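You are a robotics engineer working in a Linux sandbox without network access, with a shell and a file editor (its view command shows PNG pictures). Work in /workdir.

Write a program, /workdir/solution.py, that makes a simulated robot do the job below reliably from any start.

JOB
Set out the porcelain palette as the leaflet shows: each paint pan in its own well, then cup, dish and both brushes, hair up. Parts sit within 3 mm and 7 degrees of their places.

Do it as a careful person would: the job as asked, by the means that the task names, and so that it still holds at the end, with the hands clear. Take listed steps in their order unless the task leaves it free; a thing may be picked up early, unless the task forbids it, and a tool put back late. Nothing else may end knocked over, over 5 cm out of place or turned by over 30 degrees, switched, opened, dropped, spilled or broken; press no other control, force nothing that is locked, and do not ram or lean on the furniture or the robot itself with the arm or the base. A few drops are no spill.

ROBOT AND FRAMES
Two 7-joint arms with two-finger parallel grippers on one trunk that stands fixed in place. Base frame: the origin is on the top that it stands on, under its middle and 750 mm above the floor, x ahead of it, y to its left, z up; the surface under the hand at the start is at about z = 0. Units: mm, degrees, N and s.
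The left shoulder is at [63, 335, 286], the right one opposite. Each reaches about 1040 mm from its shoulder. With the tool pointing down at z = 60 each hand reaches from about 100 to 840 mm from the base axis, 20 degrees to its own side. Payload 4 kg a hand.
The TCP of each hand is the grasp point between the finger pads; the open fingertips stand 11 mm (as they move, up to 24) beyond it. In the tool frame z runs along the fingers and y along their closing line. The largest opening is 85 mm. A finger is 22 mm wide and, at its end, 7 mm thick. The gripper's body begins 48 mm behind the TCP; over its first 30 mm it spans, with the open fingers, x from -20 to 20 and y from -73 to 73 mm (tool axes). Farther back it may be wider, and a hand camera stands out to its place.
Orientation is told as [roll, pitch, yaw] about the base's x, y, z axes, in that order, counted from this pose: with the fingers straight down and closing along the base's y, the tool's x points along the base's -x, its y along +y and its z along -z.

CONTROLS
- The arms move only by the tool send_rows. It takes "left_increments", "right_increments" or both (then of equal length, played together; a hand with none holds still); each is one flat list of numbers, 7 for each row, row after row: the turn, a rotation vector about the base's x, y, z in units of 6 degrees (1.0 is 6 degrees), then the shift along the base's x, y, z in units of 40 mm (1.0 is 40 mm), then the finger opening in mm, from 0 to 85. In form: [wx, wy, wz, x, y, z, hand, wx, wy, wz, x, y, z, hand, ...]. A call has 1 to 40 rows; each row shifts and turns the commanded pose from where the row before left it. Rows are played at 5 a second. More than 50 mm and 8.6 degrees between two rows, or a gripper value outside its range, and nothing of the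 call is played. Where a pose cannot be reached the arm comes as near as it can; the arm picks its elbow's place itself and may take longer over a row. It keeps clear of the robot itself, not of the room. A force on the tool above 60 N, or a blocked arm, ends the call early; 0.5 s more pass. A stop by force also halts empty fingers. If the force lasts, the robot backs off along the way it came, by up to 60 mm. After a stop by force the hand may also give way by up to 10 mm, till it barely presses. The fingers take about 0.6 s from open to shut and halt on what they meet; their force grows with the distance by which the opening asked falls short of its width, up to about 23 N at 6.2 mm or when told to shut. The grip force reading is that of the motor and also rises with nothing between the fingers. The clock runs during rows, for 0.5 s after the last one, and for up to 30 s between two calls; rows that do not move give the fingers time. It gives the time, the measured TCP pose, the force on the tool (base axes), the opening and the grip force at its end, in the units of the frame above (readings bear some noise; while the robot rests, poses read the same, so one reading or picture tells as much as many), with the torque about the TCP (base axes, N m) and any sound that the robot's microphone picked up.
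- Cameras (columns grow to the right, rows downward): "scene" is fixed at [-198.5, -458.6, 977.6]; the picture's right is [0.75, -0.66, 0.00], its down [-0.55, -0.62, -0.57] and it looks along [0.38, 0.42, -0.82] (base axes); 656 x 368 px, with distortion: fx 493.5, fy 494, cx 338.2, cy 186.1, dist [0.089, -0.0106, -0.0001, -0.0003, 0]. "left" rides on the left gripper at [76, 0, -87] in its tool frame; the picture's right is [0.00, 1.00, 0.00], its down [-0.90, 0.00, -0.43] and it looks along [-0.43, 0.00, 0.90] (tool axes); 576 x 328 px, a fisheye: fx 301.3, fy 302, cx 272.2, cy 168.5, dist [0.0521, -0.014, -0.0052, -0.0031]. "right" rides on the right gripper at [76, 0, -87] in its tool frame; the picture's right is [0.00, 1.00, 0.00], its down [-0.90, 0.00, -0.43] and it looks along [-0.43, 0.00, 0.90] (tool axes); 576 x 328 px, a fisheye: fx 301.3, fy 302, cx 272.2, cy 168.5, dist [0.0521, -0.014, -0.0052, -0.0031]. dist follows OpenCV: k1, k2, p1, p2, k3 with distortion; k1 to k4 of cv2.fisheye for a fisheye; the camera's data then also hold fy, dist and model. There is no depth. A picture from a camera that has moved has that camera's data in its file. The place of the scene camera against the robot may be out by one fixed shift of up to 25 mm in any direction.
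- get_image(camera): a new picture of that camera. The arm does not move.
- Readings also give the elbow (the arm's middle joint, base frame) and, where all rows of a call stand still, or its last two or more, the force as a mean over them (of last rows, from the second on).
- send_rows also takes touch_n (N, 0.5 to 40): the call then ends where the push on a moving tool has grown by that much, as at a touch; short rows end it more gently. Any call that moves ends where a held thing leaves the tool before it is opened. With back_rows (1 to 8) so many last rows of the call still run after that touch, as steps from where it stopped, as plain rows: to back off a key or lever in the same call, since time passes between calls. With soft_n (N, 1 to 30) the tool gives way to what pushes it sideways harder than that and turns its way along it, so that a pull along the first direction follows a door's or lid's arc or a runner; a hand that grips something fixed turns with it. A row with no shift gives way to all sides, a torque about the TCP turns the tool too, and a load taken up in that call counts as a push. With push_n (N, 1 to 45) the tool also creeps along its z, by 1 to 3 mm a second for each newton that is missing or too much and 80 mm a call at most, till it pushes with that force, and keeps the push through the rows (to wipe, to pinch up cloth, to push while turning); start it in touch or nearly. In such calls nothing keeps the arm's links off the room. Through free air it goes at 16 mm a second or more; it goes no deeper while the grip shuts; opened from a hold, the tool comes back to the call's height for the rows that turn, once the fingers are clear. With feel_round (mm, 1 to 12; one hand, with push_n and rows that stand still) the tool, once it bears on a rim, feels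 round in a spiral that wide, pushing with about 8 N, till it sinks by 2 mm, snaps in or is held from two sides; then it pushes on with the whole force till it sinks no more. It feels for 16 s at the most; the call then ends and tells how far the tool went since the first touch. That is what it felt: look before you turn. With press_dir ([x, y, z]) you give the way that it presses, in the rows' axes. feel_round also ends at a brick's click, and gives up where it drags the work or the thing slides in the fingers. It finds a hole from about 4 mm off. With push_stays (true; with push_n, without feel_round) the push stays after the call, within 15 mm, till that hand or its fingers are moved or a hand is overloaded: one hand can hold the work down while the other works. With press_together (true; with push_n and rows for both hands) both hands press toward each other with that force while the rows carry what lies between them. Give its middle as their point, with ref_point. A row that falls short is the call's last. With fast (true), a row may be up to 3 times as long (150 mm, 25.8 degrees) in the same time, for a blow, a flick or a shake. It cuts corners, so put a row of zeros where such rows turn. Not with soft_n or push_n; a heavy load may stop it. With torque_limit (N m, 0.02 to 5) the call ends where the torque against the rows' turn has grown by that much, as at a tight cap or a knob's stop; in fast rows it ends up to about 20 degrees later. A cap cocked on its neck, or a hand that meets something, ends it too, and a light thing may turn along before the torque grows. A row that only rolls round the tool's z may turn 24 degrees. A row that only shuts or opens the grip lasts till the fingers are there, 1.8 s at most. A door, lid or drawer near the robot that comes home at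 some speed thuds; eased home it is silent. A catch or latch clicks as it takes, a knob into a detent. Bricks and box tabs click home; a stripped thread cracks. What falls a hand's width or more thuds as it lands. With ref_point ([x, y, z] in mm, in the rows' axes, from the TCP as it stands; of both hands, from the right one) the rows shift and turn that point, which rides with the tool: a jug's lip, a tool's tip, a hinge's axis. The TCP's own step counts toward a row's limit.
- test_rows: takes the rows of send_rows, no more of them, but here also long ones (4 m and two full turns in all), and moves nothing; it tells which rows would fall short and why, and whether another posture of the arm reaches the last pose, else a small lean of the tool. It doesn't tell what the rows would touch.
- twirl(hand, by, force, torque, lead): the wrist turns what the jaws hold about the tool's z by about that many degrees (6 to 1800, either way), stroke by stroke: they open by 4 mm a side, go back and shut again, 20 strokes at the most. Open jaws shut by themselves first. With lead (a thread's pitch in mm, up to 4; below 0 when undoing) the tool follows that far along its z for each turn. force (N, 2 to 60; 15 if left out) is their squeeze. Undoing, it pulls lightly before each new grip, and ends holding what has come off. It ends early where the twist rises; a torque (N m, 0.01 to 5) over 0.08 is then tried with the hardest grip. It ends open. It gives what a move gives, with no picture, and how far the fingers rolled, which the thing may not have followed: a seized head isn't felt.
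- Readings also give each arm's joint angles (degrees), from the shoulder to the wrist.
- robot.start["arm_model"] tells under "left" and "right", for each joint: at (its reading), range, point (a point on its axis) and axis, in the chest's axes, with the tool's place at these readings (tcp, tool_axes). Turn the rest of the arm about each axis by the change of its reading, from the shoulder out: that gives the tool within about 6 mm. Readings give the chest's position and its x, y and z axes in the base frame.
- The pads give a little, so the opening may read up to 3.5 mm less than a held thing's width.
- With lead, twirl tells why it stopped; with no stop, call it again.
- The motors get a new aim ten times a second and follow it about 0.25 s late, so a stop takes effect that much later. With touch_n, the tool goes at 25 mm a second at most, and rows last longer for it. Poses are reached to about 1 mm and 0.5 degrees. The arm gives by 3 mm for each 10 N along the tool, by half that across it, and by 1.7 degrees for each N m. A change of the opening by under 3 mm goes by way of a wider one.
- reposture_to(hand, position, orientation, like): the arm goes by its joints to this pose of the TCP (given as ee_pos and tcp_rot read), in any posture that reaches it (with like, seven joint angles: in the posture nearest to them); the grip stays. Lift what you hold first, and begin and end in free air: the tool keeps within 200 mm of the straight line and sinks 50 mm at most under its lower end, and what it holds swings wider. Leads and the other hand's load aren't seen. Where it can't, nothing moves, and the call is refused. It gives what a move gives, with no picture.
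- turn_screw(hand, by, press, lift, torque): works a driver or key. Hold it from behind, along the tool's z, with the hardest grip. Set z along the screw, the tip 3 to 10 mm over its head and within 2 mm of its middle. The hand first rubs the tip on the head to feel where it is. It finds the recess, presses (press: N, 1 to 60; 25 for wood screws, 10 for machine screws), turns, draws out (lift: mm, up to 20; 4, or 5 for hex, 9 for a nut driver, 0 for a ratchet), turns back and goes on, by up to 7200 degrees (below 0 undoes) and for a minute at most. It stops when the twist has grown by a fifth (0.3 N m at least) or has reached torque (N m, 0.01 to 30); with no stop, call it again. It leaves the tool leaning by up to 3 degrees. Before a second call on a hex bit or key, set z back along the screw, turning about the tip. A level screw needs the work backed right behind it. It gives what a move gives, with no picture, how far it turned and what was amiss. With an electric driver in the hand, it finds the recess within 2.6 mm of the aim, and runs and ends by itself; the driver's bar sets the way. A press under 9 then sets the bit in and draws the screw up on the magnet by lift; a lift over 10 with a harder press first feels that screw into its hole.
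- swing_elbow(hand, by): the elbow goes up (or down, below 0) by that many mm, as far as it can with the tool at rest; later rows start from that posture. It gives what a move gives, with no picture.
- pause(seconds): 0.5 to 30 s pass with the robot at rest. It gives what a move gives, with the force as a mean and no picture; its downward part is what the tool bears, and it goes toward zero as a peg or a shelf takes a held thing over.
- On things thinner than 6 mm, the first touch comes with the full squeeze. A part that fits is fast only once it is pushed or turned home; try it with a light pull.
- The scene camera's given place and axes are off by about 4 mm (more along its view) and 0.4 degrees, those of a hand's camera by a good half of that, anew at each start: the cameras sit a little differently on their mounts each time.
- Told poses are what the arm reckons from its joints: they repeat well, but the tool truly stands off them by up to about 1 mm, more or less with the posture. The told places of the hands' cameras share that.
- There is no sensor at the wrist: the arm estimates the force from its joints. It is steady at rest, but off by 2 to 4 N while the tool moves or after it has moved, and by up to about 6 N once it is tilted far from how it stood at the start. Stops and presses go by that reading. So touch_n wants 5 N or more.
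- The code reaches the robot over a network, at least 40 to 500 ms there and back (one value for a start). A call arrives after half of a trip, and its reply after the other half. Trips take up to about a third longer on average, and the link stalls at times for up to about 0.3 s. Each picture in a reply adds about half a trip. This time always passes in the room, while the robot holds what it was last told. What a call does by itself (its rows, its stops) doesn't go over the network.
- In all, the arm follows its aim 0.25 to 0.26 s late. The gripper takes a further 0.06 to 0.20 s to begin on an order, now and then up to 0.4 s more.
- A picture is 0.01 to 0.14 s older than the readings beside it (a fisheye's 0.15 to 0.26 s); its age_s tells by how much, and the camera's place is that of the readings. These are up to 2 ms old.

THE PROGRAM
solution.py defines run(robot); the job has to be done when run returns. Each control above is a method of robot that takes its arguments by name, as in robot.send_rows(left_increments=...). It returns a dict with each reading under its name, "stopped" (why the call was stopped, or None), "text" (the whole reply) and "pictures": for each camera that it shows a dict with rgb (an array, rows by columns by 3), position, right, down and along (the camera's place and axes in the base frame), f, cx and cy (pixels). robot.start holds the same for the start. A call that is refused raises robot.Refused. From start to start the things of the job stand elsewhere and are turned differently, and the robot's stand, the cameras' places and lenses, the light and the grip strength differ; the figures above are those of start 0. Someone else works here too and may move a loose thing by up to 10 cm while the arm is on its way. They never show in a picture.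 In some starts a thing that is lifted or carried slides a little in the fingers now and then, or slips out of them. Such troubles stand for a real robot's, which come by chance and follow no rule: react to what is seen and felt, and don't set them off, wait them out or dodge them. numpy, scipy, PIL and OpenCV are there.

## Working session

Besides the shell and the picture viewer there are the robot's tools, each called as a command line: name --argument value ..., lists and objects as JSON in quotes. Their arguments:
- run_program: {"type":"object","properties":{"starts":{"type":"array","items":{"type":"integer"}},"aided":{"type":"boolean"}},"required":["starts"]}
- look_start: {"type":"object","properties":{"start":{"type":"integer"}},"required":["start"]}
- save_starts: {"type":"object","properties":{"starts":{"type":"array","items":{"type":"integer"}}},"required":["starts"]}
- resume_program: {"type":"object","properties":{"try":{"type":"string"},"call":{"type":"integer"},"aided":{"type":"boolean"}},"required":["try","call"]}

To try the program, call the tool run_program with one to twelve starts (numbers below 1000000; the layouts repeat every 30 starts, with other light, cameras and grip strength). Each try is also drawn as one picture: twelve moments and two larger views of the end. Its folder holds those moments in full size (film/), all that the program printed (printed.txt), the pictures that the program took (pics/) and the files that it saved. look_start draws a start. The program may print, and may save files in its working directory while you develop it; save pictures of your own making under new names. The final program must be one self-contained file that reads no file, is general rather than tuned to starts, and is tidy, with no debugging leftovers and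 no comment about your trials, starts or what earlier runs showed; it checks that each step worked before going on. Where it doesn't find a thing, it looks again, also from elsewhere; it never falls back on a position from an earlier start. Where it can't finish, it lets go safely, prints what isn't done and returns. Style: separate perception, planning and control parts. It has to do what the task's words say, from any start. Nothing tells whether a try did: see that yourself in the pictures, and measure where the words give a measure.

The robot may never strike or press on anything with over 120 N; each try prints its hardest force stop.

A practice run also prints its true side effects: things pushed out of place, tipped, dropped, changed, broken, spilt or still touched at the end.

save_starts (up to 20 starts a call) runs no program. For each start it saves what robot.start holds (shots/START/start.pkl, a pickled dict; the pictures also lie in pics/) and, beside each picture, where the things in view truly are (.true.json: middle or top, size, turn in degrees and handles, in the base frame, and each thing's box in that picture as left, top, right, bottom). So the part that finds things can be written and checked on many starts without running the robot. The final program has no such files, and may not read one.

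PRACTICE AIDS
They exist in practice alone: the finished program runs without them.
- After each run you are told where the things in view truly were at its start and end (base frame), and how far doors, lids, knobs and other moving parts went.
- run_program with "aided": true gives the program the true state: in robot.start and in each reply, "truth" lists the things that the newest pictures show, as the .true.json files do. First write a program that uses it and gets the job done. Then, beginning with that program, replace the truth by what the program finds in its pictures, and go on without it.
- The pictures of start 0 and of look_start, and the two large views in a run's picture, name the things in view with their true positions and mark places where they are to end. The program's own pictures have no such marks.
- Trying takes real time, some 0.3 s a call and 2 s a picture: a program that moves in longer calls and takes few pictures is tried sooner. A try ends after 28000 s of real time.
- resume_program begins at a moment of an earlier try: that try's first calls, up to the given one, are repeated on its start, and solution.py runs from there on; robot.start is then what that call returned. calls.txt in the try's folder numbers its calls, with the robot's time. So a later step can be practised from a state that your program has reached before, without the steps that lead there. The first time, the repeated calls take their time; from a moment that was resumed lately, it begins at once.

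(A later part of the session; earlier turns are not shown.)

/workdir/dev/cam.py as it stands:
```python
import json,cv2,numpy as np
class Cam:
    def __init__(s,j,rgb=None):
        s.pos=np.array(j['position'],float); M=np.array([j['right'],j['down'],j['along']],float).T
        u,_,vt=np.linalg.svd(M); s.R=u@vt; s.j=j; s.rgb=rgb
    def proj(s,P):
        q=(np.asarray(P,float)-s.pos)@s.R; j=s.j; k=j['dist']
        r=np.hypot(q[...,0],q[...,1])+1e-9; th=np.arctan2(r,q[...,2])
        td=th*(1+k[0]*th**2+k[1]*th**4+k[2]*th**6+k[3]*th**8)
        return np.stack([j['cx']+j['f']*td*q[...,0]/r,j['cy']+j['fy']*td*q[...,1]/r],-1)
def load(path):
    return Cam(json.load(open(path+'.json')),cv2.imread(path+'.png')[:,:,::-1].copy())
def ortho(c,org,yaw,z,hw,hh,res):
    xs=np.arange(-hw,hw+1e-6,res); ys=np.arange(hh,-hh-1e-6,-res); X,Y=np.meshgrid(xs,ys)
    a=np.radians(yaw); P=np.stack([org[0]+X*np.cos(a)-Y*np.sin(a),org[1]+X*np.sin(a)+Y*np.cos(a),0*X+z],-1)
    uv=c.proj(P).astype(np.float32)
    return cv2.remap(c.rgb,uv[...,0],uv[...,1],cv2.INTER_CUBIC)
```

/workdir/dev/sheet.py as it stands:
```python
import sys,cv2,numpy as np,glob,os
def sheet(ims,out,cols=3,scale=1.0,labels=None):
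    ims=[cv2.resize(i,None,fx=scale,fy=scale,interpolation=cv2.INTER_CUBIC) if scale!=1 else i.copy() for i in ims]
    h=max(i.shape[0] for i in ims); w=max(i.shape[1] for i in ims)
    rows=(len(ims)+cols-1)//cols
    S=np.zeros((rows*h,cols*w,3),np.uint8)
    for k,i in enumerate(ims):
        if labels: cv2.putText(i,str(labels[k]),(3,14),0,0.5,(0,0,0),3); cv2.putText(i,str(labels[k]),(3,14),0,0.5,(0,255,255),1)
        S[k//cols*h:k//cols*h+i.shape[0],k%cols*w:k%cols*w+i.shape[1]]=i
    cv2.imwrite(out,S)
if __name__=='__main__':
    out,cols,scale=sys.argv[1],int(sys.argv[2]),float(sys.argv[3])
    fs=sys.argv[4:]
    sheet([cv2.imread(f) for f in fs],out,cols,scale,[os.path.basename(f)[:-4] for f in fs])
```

View /workdir/view/a.png

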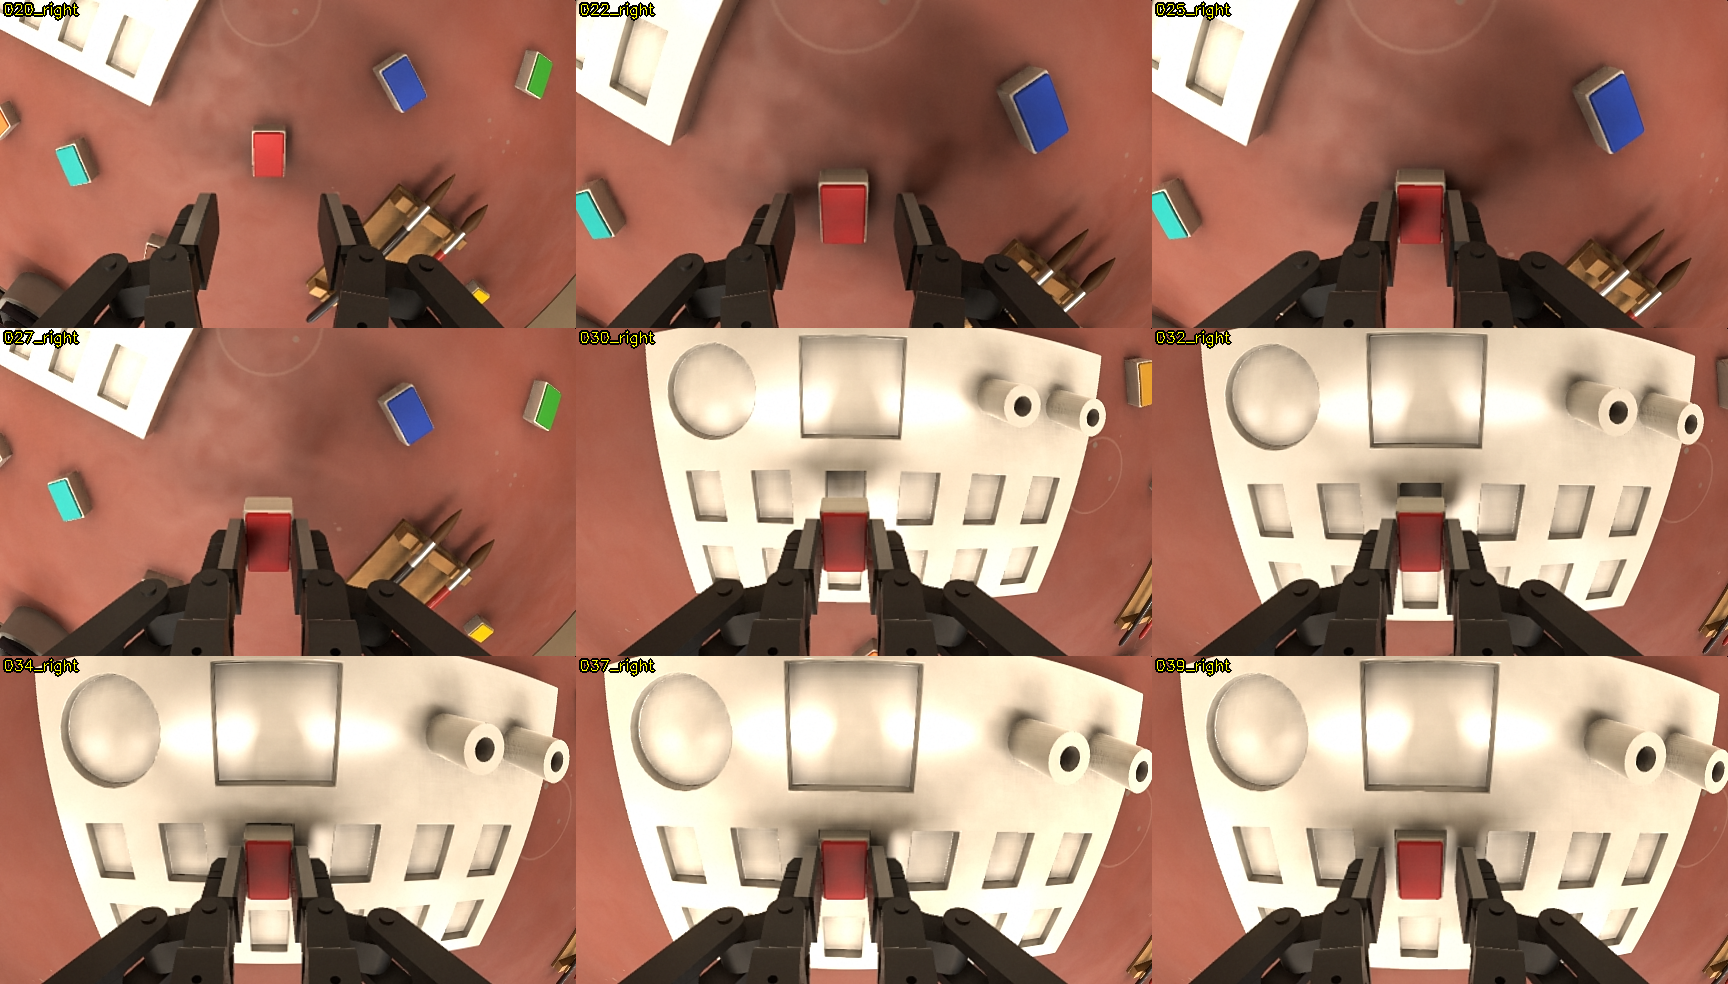

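```bash
cd /workdir && cat > dev/colfit.py <<'E'
import pickle,numpy as np,sys
from scipy.optimize import linear_sum_assignment
np.set_printoptions(suppress=True,precision=2,linewidth=200)
S=pickle.load(open('/workdir/dev/colors.pkl','rb'))
N='yellow orange red pink purple blue teal green ochre brown grey black'.split()
K=np.array([s[2] for s in S]); P=np.array([s[4] for s in S]); T=np.array([s[5] for s in S]); st=np.array([s[0] for s in S]); el=np.array([s[3] for s in S])
cam=np.array([s[0]*2+('left' in s[1]) for s in S])
ok=(T[:,0]>T[:,1]*1.1)
K,P,T,st,el,cam=K[ok],P[ok],T[ok],st[ok],el[ok],cam[ok]
G=float(sys.argv[1])
lin=lambda c:(c/255.)**G
enc=lambda l:255*np.clip(l,0,1)**(1/G)
A=np.array([(217,182,19),(236,149,90),(229,62,59),(236,138,193),(159,86,209),(53,86,200),(68,205,191),(50,123,40),(184,132,54),(103,57,38),(165,169,179),(52,50,50)],float)
T0=np.array([(116,66,52),(156,104,91),(143,80,65),(145,98,91),(170,105,92),(139,85,74),(170,107,87),(115,67,56),(130,80,69),(126,74,58),(145,92,84),(145,90,81)],float)
ref=np.array([145,90,78.])
A=lin(A)/lin(T0[:,:1])*lin(ref[0])
gs=np.exp(np.linspace(-1,1,21)); ss=np.r_[0,np.geomspace(.004,1.2,24)]
def wb_of():
    W=np.ones((len(P),3))
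    for c in set(cam):
        m=cam==c; w=np.median(lin(T[m])/lin(T[m][:,1:2]),0)/(lin(ref)/lin(ref[1])); W[m]=w**float(sys.argv[2])
    return W
W=wb_of()
def cost(A,P,T,W,full=False):
    level=lin(T[:,0])/lin(ref[0])
    pred=enc(level[:,None,None,None]*W[:,None,None,:]*(gs[None,:,None,None]*A+ss[None,None,:,None]))
    c=(((pred-P[:,None,None,:])/7)**2).sum(-1)+(np.log(gs)[None,:,None]/.25)**2+ss[None,None,:]/.15
    c=c.reshape(len(P),-1)
    return (c.min(1),c.argmin(1)) if full else c.min(1)
from scipy.optimize import minimize
for k in range(12):
    m=K==k
    r=minimize(lambda a:np.log1p(cost(lin(np.abs(a)),P[m],T[m],W[m])/4).sum(),enc(A[k]),method='Nelder-Mead',options=dict(xatol=.5,fatol=.01))
    A[k]=lin(np.abs(r.x)); c,i=cost(A[k],P[m],T[m],W[m],True)
    print(N[k],np.abs(r.x).round(),np.percentile(c,[50,90,100]),'g',np.percentile(gs[i//len(ss)],[5,50,95]),'s',np.percentile(ss[i%len(ss)],[50,90,100]))
C=np.array([cost(A[k],P,T,W) for k in range(12)]).T
w=C.argmin(1)!=K; print('single wrong',w.sum(),len(w),[(N[a],N[b]) for a,b in zip(K[w],C.argmin(1)[w])])
L=np.log1p(C/4)
for s in sorted(set(st)):
    M=np.array([L[(st==s)&(K==k)].sum(0) for k in range(12)]); n=np.array([((st==s)&(K==k)).sum() for k in range(12)])
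    d=M-np.diag(M)[:,None]+np.eye(12)*99; d[n==0]=99; k=d.min(1).argmin()
    print(s,(linear_sum_assignment(M)[1]==np.arange(12)).all(),N[k],N[d[k].argmin()],round(d.min(),1),n[k],end=' | ')
E
python3 dev/colfit.py 2.2 0.5; echo; python3 dev/colfit.py 2.2 0 | tail -2;  echo; python3 dev/colfit.py 1.0 0 | tail -2
```

```text
yellow [232. 207.  30.] [ 1.63  4.69 18.4 ] g [0.82 1.   1.3 ] s [0.13 0.27 0.35]
orange [200. 133.  80.] [ 0.69  3.13 11.15] g [0.82 1.   1.22] s [0.05 0.1  0.13]
red [219.  59.  59.] [0.5  2.08 8.07] g [0.8  1.   1.11] s [0.03 0.06 0.1 ]
pink [219. 142. 181.] [ 0.36  2.87 10.86] g [0.82 1.   1.11] s [0.01 0.06 0.1 ]
purple [137.  75. 166.] [0.51 1.33 3.57] g [0.82 1.   1.11] s [0.02 0.04 0.08]
blue [ 62.  90. 192.] [0.44 1.55 7.13] g [0.9  1.   1.11] s [0.02 0.05 0.08]
teal [ 57. 172. 168.] [0.58 1.34 3.52] g [0.82 1.   1.22] s [0.03 0.05 0.08]
green [ 70. 152.  53.] [0.64 1.83 4.27] g [0.87 1.   1.35] s [0.02 0.05 0.06]
ochre [203. 151.  61.] [0.64 3.1  6.53] g [0.82 1.   1.15] s [0.03 0.08 0.1 ]
brown [119.  66.  43.] [0.35 0.76 1.19] g [0.9  1.   1.11] s [0.02 0.06 0.08]
grey [168. 163. 164.] [0.35 1.29 2.86] g [0.9  1.   1.11] s [0.01 0.03 0.1 ]
black [60. 53. 48.] [0.33 0.92 1.6 ] g [0.9  1.   1.11] s [0.03 0.06 0.08]
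single wrong 23 742 [('yellow', 'orange'), ('yellow', 'grey'), ('ochre', 'orange'), ('yellow', 'grey'), ('yellow', 'orange'), ('ochre', 'orange'), ('yellow', 'ochre'), ('yellow', 'orange'), ('pink', 'grey'), ('yellow', 'ochre'), ('yellow', 'orange'), ('red', 'brown'), ('pink', 'grey'), ('ochre', 'orange'), ('yellow', 'ochre'), ('yellow', 'orange'), ('yellow', 'orange'), ('ochre', 'orange'), ('ochre', 'orange'), ('yellow', 'ochre'), ('yellow', 'orange'), ('yellow', 'orange'), ('yellow', 'ochre')]
0 True yellow ochre 1.1 3 | 1 True grey black 1.5 2 | 5 True pink purple 1.2 3 | 8 True yellow ochre 0.6 4 | 10 True orange ochre 4.0 5 | 11 True grey pink 0.1 3 | 13 True red brown 2.4 1 | 14 True grey black 2.0 4 | 21 True ochre orange 3.4 3 | 24 True orange ochre 3.1 5 | 25 True yellow ochre 2.5 6 | 29 True grey black 3.6 6 | 
single wrong 30 742 [('orange', 'ochre'), ('yellow', 'orange'), ('yellow', 'orange'), ('ochre', 'orange'), ('yellow', 'brown'), ('yellow', 'orange'), ('ochre', 'orange'), ('yellow', 'orange'), ('yellow', 'orange'), ('pink', 'grey'), ('yellow', 'orange'), ('yellow', 'orange'), ('pink', 'grey'), ('orange', 'brown'), ('yellow', 'ochre'), ('yellow', 'ochre'), ('yellow', 'orange'), ('yellow', 'orange'), ('yellow', 'orange'), ('ochre', 'orange'), ('grey', 'brown'), ('grey', 'brown'), ('grey', 'brown'), ('grey', 'brown'), ('grey', 'brown'), ('ochre', 'orange'), ('yellow', 'ochre'), ('yellow', 'orange'), ('yellow', 'orange'), ('yellow', 'ochre')]
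0 True yellow ochre 1.0 3 | 1 True grey black 0.7 2 | 5 True pink purple 1.0 3 | 8 True yellow ochre 0.4 4 | 10 True orange ochre 4.2 5 | 11 True grey pink 0.1 3 | 13 True grey black 1.2 6 | 14 True grey black 1.5 4 | 21 True grey black 3.1 6 | 24 True yellow ochre 3.1 6 | 25 True yellow ochre 2.4 6 | 29 False grey brown -0.4 6 | 
single wrong 53 742 [('yellow', 'ochre'), ('yellow', 'orange'), ('grey', 'black'), ('grey', 'black'), ('yellow', 'black'), ('ochre', 'orange'), ('yellow', 'black'), ('yellow', 'orange'), ('ochre', 'orange'), ('yellow', 'orange'), ('yellow', 'orange'), ('yellow', 'orange'), ('yellow', 'orange'), ('ochre', 'orange'), ('yellow', 'orange'), ('ochre', 'yellow'), ('yellow', 'ochre'), ('pink', 'grey'), ('yellow', 'orange'), ('yellow', 'brown'), ('red', 'brown'), ('yellow', 'ochre'), ('yellow', 'ochre'), ('grey', 'black'), ('grey', 'black'), ('pink', 'grey'), ('yellow', 'ochre'), ('yellow', 'ochre'), ('yellow', 'ochre'), ('orange', 'brown'), ('yellow', 'orange'), ('yellow', 'ochre'), ('yellow', 'ochre'), ('yellow', 'orange'), ('yellow', 'orange'), ('ochre', 'orange'), ('yellow', 'orange'), ('ochre', 'orange'), ('grey', 'black'), ('grey', 'black'), ('grey', 'black'), ('grey', 'black'), ('grey', 'black'), ('ochre', 'orange'), ('yellow', 'ochre'), ('ochre', 'orange'), ('yellow', 'ochre'), ('yellow', 'orange'), ('orange', 'brown'), ('yellow', 'ochre'), ('yellow', 'orange'), ('yellow', 'orange'), ('yellow', 'orange')]
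0 True yellow ochre 0.1 3 | 1 True grey black -0.2 2 | 5 True pink purple 1.1 3 | 8 True yellow ochre -0.2 4 | 10 True yellow ochre 1.1 9 | 11 True grey pink 0.0 3 | 13 True grey black 0.3 6 | 14 True grey black 1.8 4 | 21 True grey black 2.1 6 | 24 True yellow ochre 1.6 6 | 25 True yellow ochre 0.5 6 | 29 True grey black -0.6 6 | 
```

```bash
cd /workdir && python3 - <<'E'
import pickle,numpy as np
S=pickle.load(open('/workdir/dev/colors.pkl','rb'))
for st in (0,8,25,11):
  for k,n in ((0,'yel'),(8,'och'),(1,'ora')):
    print(st,n,' '.join(f"{s[1][-12:-4][:5].strip('/')}:{s[3]:.0f}°{tuple(s[4].astype(int).tolist())}/{tuple(s[5].astype(int).tolist())}".replace(' ','') for s in S if s[0]==st and s[2]==k))
E
```

```text
0 yel 017_l:41°(255,255,120)/(168,112,103) 31_ri:35°(254,255,136)/(204,132,117) 34_ri:32°(255,255,211)/(254,175,156)
0 och 015_l:44°(219,182,90)/(160,109,100) 017_l:34°(235,189,84)/(165,111,103) 24_ri:37°(255,239,115)/(218,141,125) 29_ri:42°(255,218,101)/(206,135,120) 31_ri:26°(255,217,102)/(202,133,119) 34_ri:27°(255,255,145)/(246,166,149)
0 ora 015_l:43°(217,164,113)/(156,111,103) 017_l:26°(245,174,118)/(165,119,112) 020_l:37°(212,178,131)/(168,116,106) 31_ri:31°(255,197,118)/(205,136,121) 34_ri:48°(255,245,154)/(247,155,135)
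8 yel 017_l:34°(255,255,138)/(181,118,104) 020_l:48°(255,255,244)/(243,161,140) 28_ri:47°(254,255,222)/(198,139,123) 30_ri:32°(255,255,183)/(191,137,122)
8 och 017_l:34°(248,192,93)/(174,117,104) 30_ri:35°(255,219,113)/(186,131,117)
8 ora 010_l:29°(254,237,182)/(232,157,139) 012_l:40°(255,235,188)/(230,158,143) 015_l:43°(255,226,160)/(220,145,127) 017_l:30°(255,187,120)/(189,127,112) 020_l:17°(254,253,220)/(254,183,168) 28_ri:46°(254,219,165)/(207,139,122)
25 yel 015_l:47°(255,252,110)/(168,104,90) 24_ri:29°(243,247,190)/(194,133,117) 26_ri:40°(253,254,199)/(201,140,124) 29_ri:44°(255,255,132)/(181,117,103) 31_ri:32°(250,246,102)/(156,102,90) 34_ri:17°(254,255,234)/(226,161,145)
25 och 015_l:44°(239,177,70)/(165,103,89) 24_ri:26°(244,214,127)/(190,131,115) 26_ri:37°(252,224,140)/(200,141,126) 29_ri:41°(255,204,90)/(183,121,106) 31_ri:29°(224,171,71)/(149,97,84) 34_ri:13°(255,244,165)/(221,156,142)
25 ora 010_l:30°(255,188,124)/(188,119,102) 012_l:34°(244,205,157)/(200,134,118) 015_l:32°(255,179,116)/(184,123,108) 017_l:19°(236,149,90)/(156,104,91) 020_l:20°(255,212,157)/(203,134,116) 29_ri:37°(255,225,159)/(222,151,133)
11 yel 000_l:41°(255,255,185)/(254,160,142) 015_l:39°(254,255,128)/(219,137,122) 23_ri:30°(255,255,236)/(244,160,140) 28_ri:35°(255,234,74)/(152,94,82) 31_ri:21°(255,254,108)/(177,112,97) 33_ri:19°(245,243,218)/(217,147,130)
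11 och 000_l:43°(255,226,78)/(213,125,108) 00_ri:26°(238,176,67)/(156,94,80) 26_ri:23°(255,235,138)/(214,145,127) 28_ri:19°(184,132,54)/(130,80,69) 33_ri:32°(252,224,120)/(203,125,104)
11 ora 000_l:21°(255,255,198)/(255,180,162) 010_l:27°(255,244,155)/(250,161,144) 012_l:31°(255,255,199)/(255,193,174) 015_l:32°(255,252,166)/(254,170,153) 017_l:22°(255,215,129)/(218,145,131) 020_l:17°(255,224,143)/(231,153,138) 28_ri:37°(255,180,108)/(184,119,103)
```

```bash
cd /workdir && sed -i 's/^enc=.*/enc=lambda l:np.minimum(255*np.maximum(l,0)**(1\/G),240)\nP=np.minimum(P,240)/; s/lambda a:np.log1p(cost(lin(np.abs(a)),P\[m\],T\[m\],W\[m\])\/4).sum(),enc(A\[k\])/lambda a:np.log1p(cost(lin(np.abs(a)),P[m],T[m],W[m])\/4).sum(),255*A[k]**(1\/G)+(k==0)*np.array([30,40,60])/; s/ss\[None,None,:\]\/.15/ss[None,None,:]\/float(sys.argv[3])/; s/\/.25)\*\*2/\/.18)**2/' dev/colfit.py && python3 dev/colfit.py 2.2 0.5 0.07; echo; python3 dev/colfit.py 2.2 1 0.07| tail -2
```

```text
yellow [349. 232.  72.] [ 1.32  3.95 35.44] g [0.9  1.   1.11] s [0.06 0.21 0.27]
orange [219. 140.  88.] [0.87 2.03 9.48] g [0.9  1.   1.11] s [0.02 0.08 0.1 ]
red [229.  64.  63.] [0.58 1.48 4.01] g [0.97 1.   1.03] s [0.03 0.05 0.1 ]
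pink [245. 143. 182.] [0.39 1.64 7.74] g [0.9  1.   1.11] s [0.   0.02 0.08]
purple [140.  81. 168.] [0.69 2.02 4.23] g [0.9  1.   1.11] s [0.01 0.03 0.05]
blue [ 62.  90. 193.] [0.67 1.65 3.72] g [0.9  1.   1.11] s [0.02 0.05 0.08]
teal [ 60. 173. 168.] [0.65 1.44 3.63] g [0.9  1.   1.11] s [0.02 0.05 0.08]
green [ 70. 153.  54.] [0.87 2.37 5.9 ] g [0.9  1.   1.22] s [0.02 0.05 0.06]
ochre [204. 152.  65.] [0.78 2.38 8.25] g [0.87 1.   1.15] s [0.02 0.06 0.1 ]
brown [122.  71.  51.] [0.44 1.03 2.78] g [0.94 1.   1.11] s [0.02 0.05 0.08]
grey [170. 166. 166.] [0.5  1.68 3.5 ] g [0.82 1.   1.11] s [0.   0.02 0.08]
black [60. 53. 49.] [0.58 1.37 2.13] g [1.   1.   1.11] s [0.03 0.06 0.08]
single wrong 34 742 [('orange', 'ochre'), ('ochre', 'yellow'), ('yellow', 'orange'), ('ochre', 'yellow'), ('yellow', 'orange'), ('ochre', 'orange'), ('yellow', 'orange'), ('yellow', 'orange'), ('ochre', 'orange'), ('yellow', 'ochre'), ('yellow', 'ochre'), ('yellow', 'orange'), ('yellow', 'orange'), ('grey', 'pink'), ('grey', 'pink'), ('grey', 'pink'), ('yellow', 'pink'), ('ochre', 'yellow'), ('yellow', 'orange'), ('pink', 'grey'), ('pink', 'grey'), ('ochre', 'yellow'), ('ochre', 'orange'), ('yellow', 'orange'), ('yellow', 'orange'), ('yellow', 'grey'), ('pink', 'grey'), ('ochre', 'orange'), ('ochre', 'yellow'), ('ochre', 'orange'), ('yellow', 'pink'), ('grey', 'pink'), ('yellow', 'orange'), ('yellow', 'ochre')]
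0 True yellow ochre 1.2 3 | 1 True grey black 1.8 2 | 5 True pink purple 1.6 3 | 8 True yellow ochre 0.6 4 | 10 True orange ochre 3.6 5 | 11 True grey pink 0.0 3 | 13 True red brown 2.7 1 | 14 True grey black 3.2 4 | 21 True orange ochre 3.6 6 | 24 True pink purple 3.2 5 | 25 True yellow ochre 3.4 6 | 29 True grey brown 4.1 6 | 
single wrong 33 742 [('orange', 'ochre'), ('ochre', 'yellow'), ('yellow', 'orange'), ('ochre', 'yellow'), ('yellow', 'orange'), ('ochre', 'orange'), ('yellow', 'orange'), ('yellow', 'orange'), ('ochre', 'orange'), ('yellow', 'orange'), ('ochre', 'yellow'), ('yellow', 'orange'), ('grey', 'pink'), ('grey', 'pink'), ('grey', 'pink'), ('yellow', 'grey'), ('ochre', 'yellow'), ('yellow', 'orange'), ('pink', 'grey'), ('pink', 'grey'), ('ochre', 'yellow'), ('ochre', 'orange'), ('ochre', 'orange'), ('yellow', 'orange'), ('yellow', 'orange'), ('yellow', 'grey'), ('pink', 'grey'), ('ochre', 'orange'), ('ochre', 'yellow'), ('yellow', 'grey'), ('grey', 'pink'), ('yellow', 'orange'), ('yellow', 'ochre')]
0 True yellow ochre 1.1 3 | 1 True grey black 1.9 2 | 5 True pink purple 1.6 3 | 8 True yellow ochre 0.5 4 | 10 True orange ochre 3.1 5 | 11 True grey pink 0.0 3 | 13 True ochre orange 2.1 3 | 14 True ochre orange 2.2 5 | 21 True orange ochre 3.8 6 | 24 True pink purple 3.6 5 | 25 True yellow ochre 3.3 6 | 29 True orange ochre 5.0 6 | 
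```

```bash
cd /workdir && ls runs/004_start3/pics/*.png | xargs -n1 basename | tr '\n' ' '; python3 dev/sheet.py view/a.png 3 1.0 $(ls runs/004_start3/pics/*.png | grep -v scene| tail -9)
```

```text
000_left.png 000_right.png 000_scene.png 003_left.png 006_left.png 008_left.png 011_left.png 013_left.png 016_left.png 018_left.png 021_left.png 023_left.png 026_left.png 028_left.png 031_left.png 033_left.png 036_left.png 038_left.png 041_left.png 045_right.png 047_right.png 050_right.png 
```

View /workdir/view/a.png

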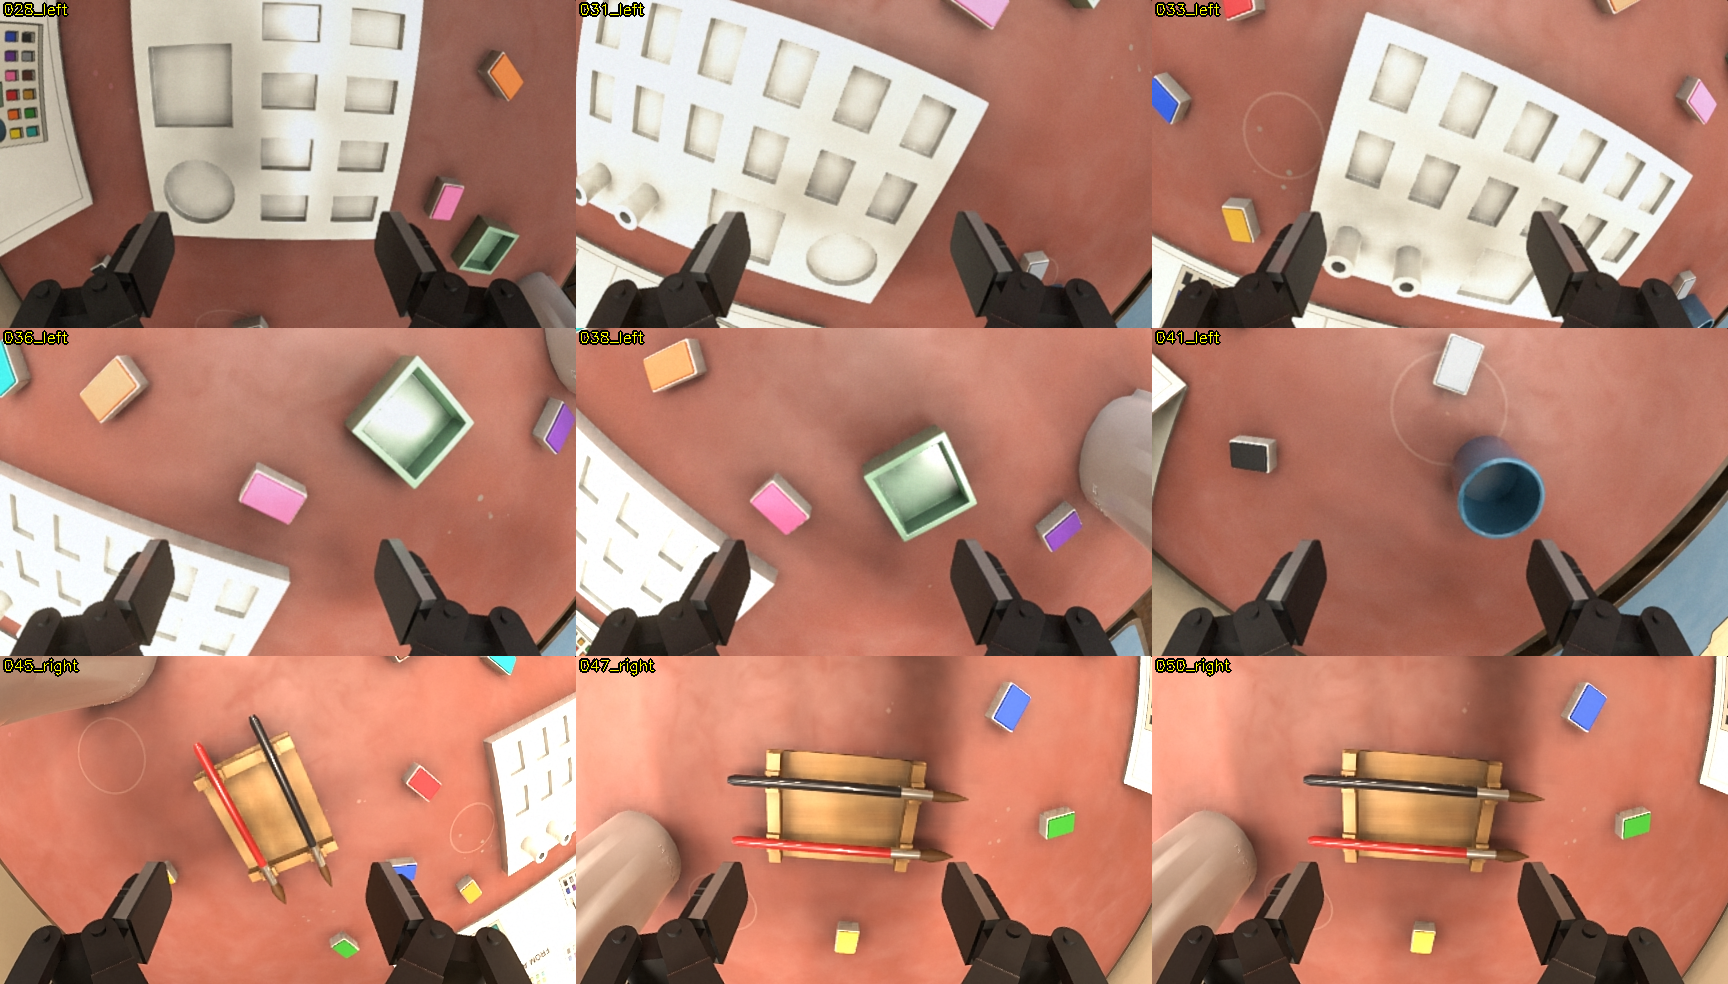

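```bash
cd /workdir && python3 - <<'E'
import pickle,sys,glob; sys.path.insert(0,'dev')
from cam import *; from sheet import sheet
s=pickle.load(open('shots/0/start.pkl','rb'))
print([j['range'] for j in s['arm_model']['left']['joints']] if 'joints' in s['arm_model']['left'] else s['arm_model']['left'])
print({k:v for k,v in s['pictures']['left'].items() if k!='rgb'})
ims=[]
for st in (0,5,8,10,13,21):
    fs=[f for f in sorted(glob.glob(f'runs/006_start{st}/pics/*.png')) if 'scene' not in f]
    O=[]
    for f in fs[2:]:
        c=load(f[:-4]); o=ortho(c,(350,0),-90,0,1000,500,3.5).astype(float)
        xs=np.arange(-1000,1000+1e-6,3.5); ys=np.arange(500,-500-1e-6,-3.5); X,Y=np.meshgrid(xs,ys)
        uv=c.proj(np.stack([350+Y,-X,0*X],-1)); ok=(uv[...,0]>2)&(uv[...,0]<573)&(uv[...,1]>2)&(uv[...,1]<325)&((uv[...,1]<208)|((uv[...,0]>180)&(uv[...,0]<365)))
        o[~ok]=np.nan; O.append(o)
    import warnings; warnings.simplefilter('ignore')
    m=np.nan_to_num(np.nanmedian(O,0)).astype(np.uint8)[:,:,::-1].copy()
    for y in range(-800,801,200): cv2.line(m,(int((1000-y)/3.5),0),(int((1000-y)/3.5),8),(0,255,0),1)
    ims.append(m)
sheet(ims,'view/a.png',3)
E
```

```text
{'at': [31.79, 39.41, -3.96, 48.0, 2.25, 92.69, 145.14], 'range': [[-175.0, 175.0], [-126.0, 126.0], [-175.0, 175.0], [2.0, 145.0], [-175.0, 175.0], [-117.0, 117.0], [-175.0, 175.0]], 'point': [[60.0, 330.0, -128.3], [62.8, 334.6, 0.0], [179.7, 269.6, 162.6], [289.6, 194.0, 325.4], [457.1, 70.2, 335.3], [544.0, 9.8, 340.2], [543.3, 9.0, 172.8]], 'axis': [[0.0, 0.0, -1.0], [0.5268, 0.85, 0.0], [0.5397, -0.3345, 0.7726], [0.5708, 0.8199, -0.0438], [0.821, -0.5691, 0.0463], [0.5699, 0.8217, -0.0046], [-0.0031, -0.0034, -1.0]], 'slides': [False, False, False, False, False, False, False], 'tcp': [542.9, 8.6, 30.7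], 'tool_axes': [[-1.0, -0.002, 0.0032], [-0.002, 1.0, -0.0034], [-0.0031, -0.0034, -1.0]]}
{'position': array([466.8,   9.2, 403.4]), 'right': array([-0.0014,  1.    , -0.0043]), 'down': array([0.9042, 0.0031, 0.427 ]), 'along': array([ 0.4271, -0.0034, -0.9042]), 'f': 301.3, 'cx': 272.2, 'cy': 168.5, 'fy': 302.0, 'dist': array([ 0.0521, -0.014 , -0.0052, -0.0031]), 'model': 'fisheye', 'age_s': 0.188}
```

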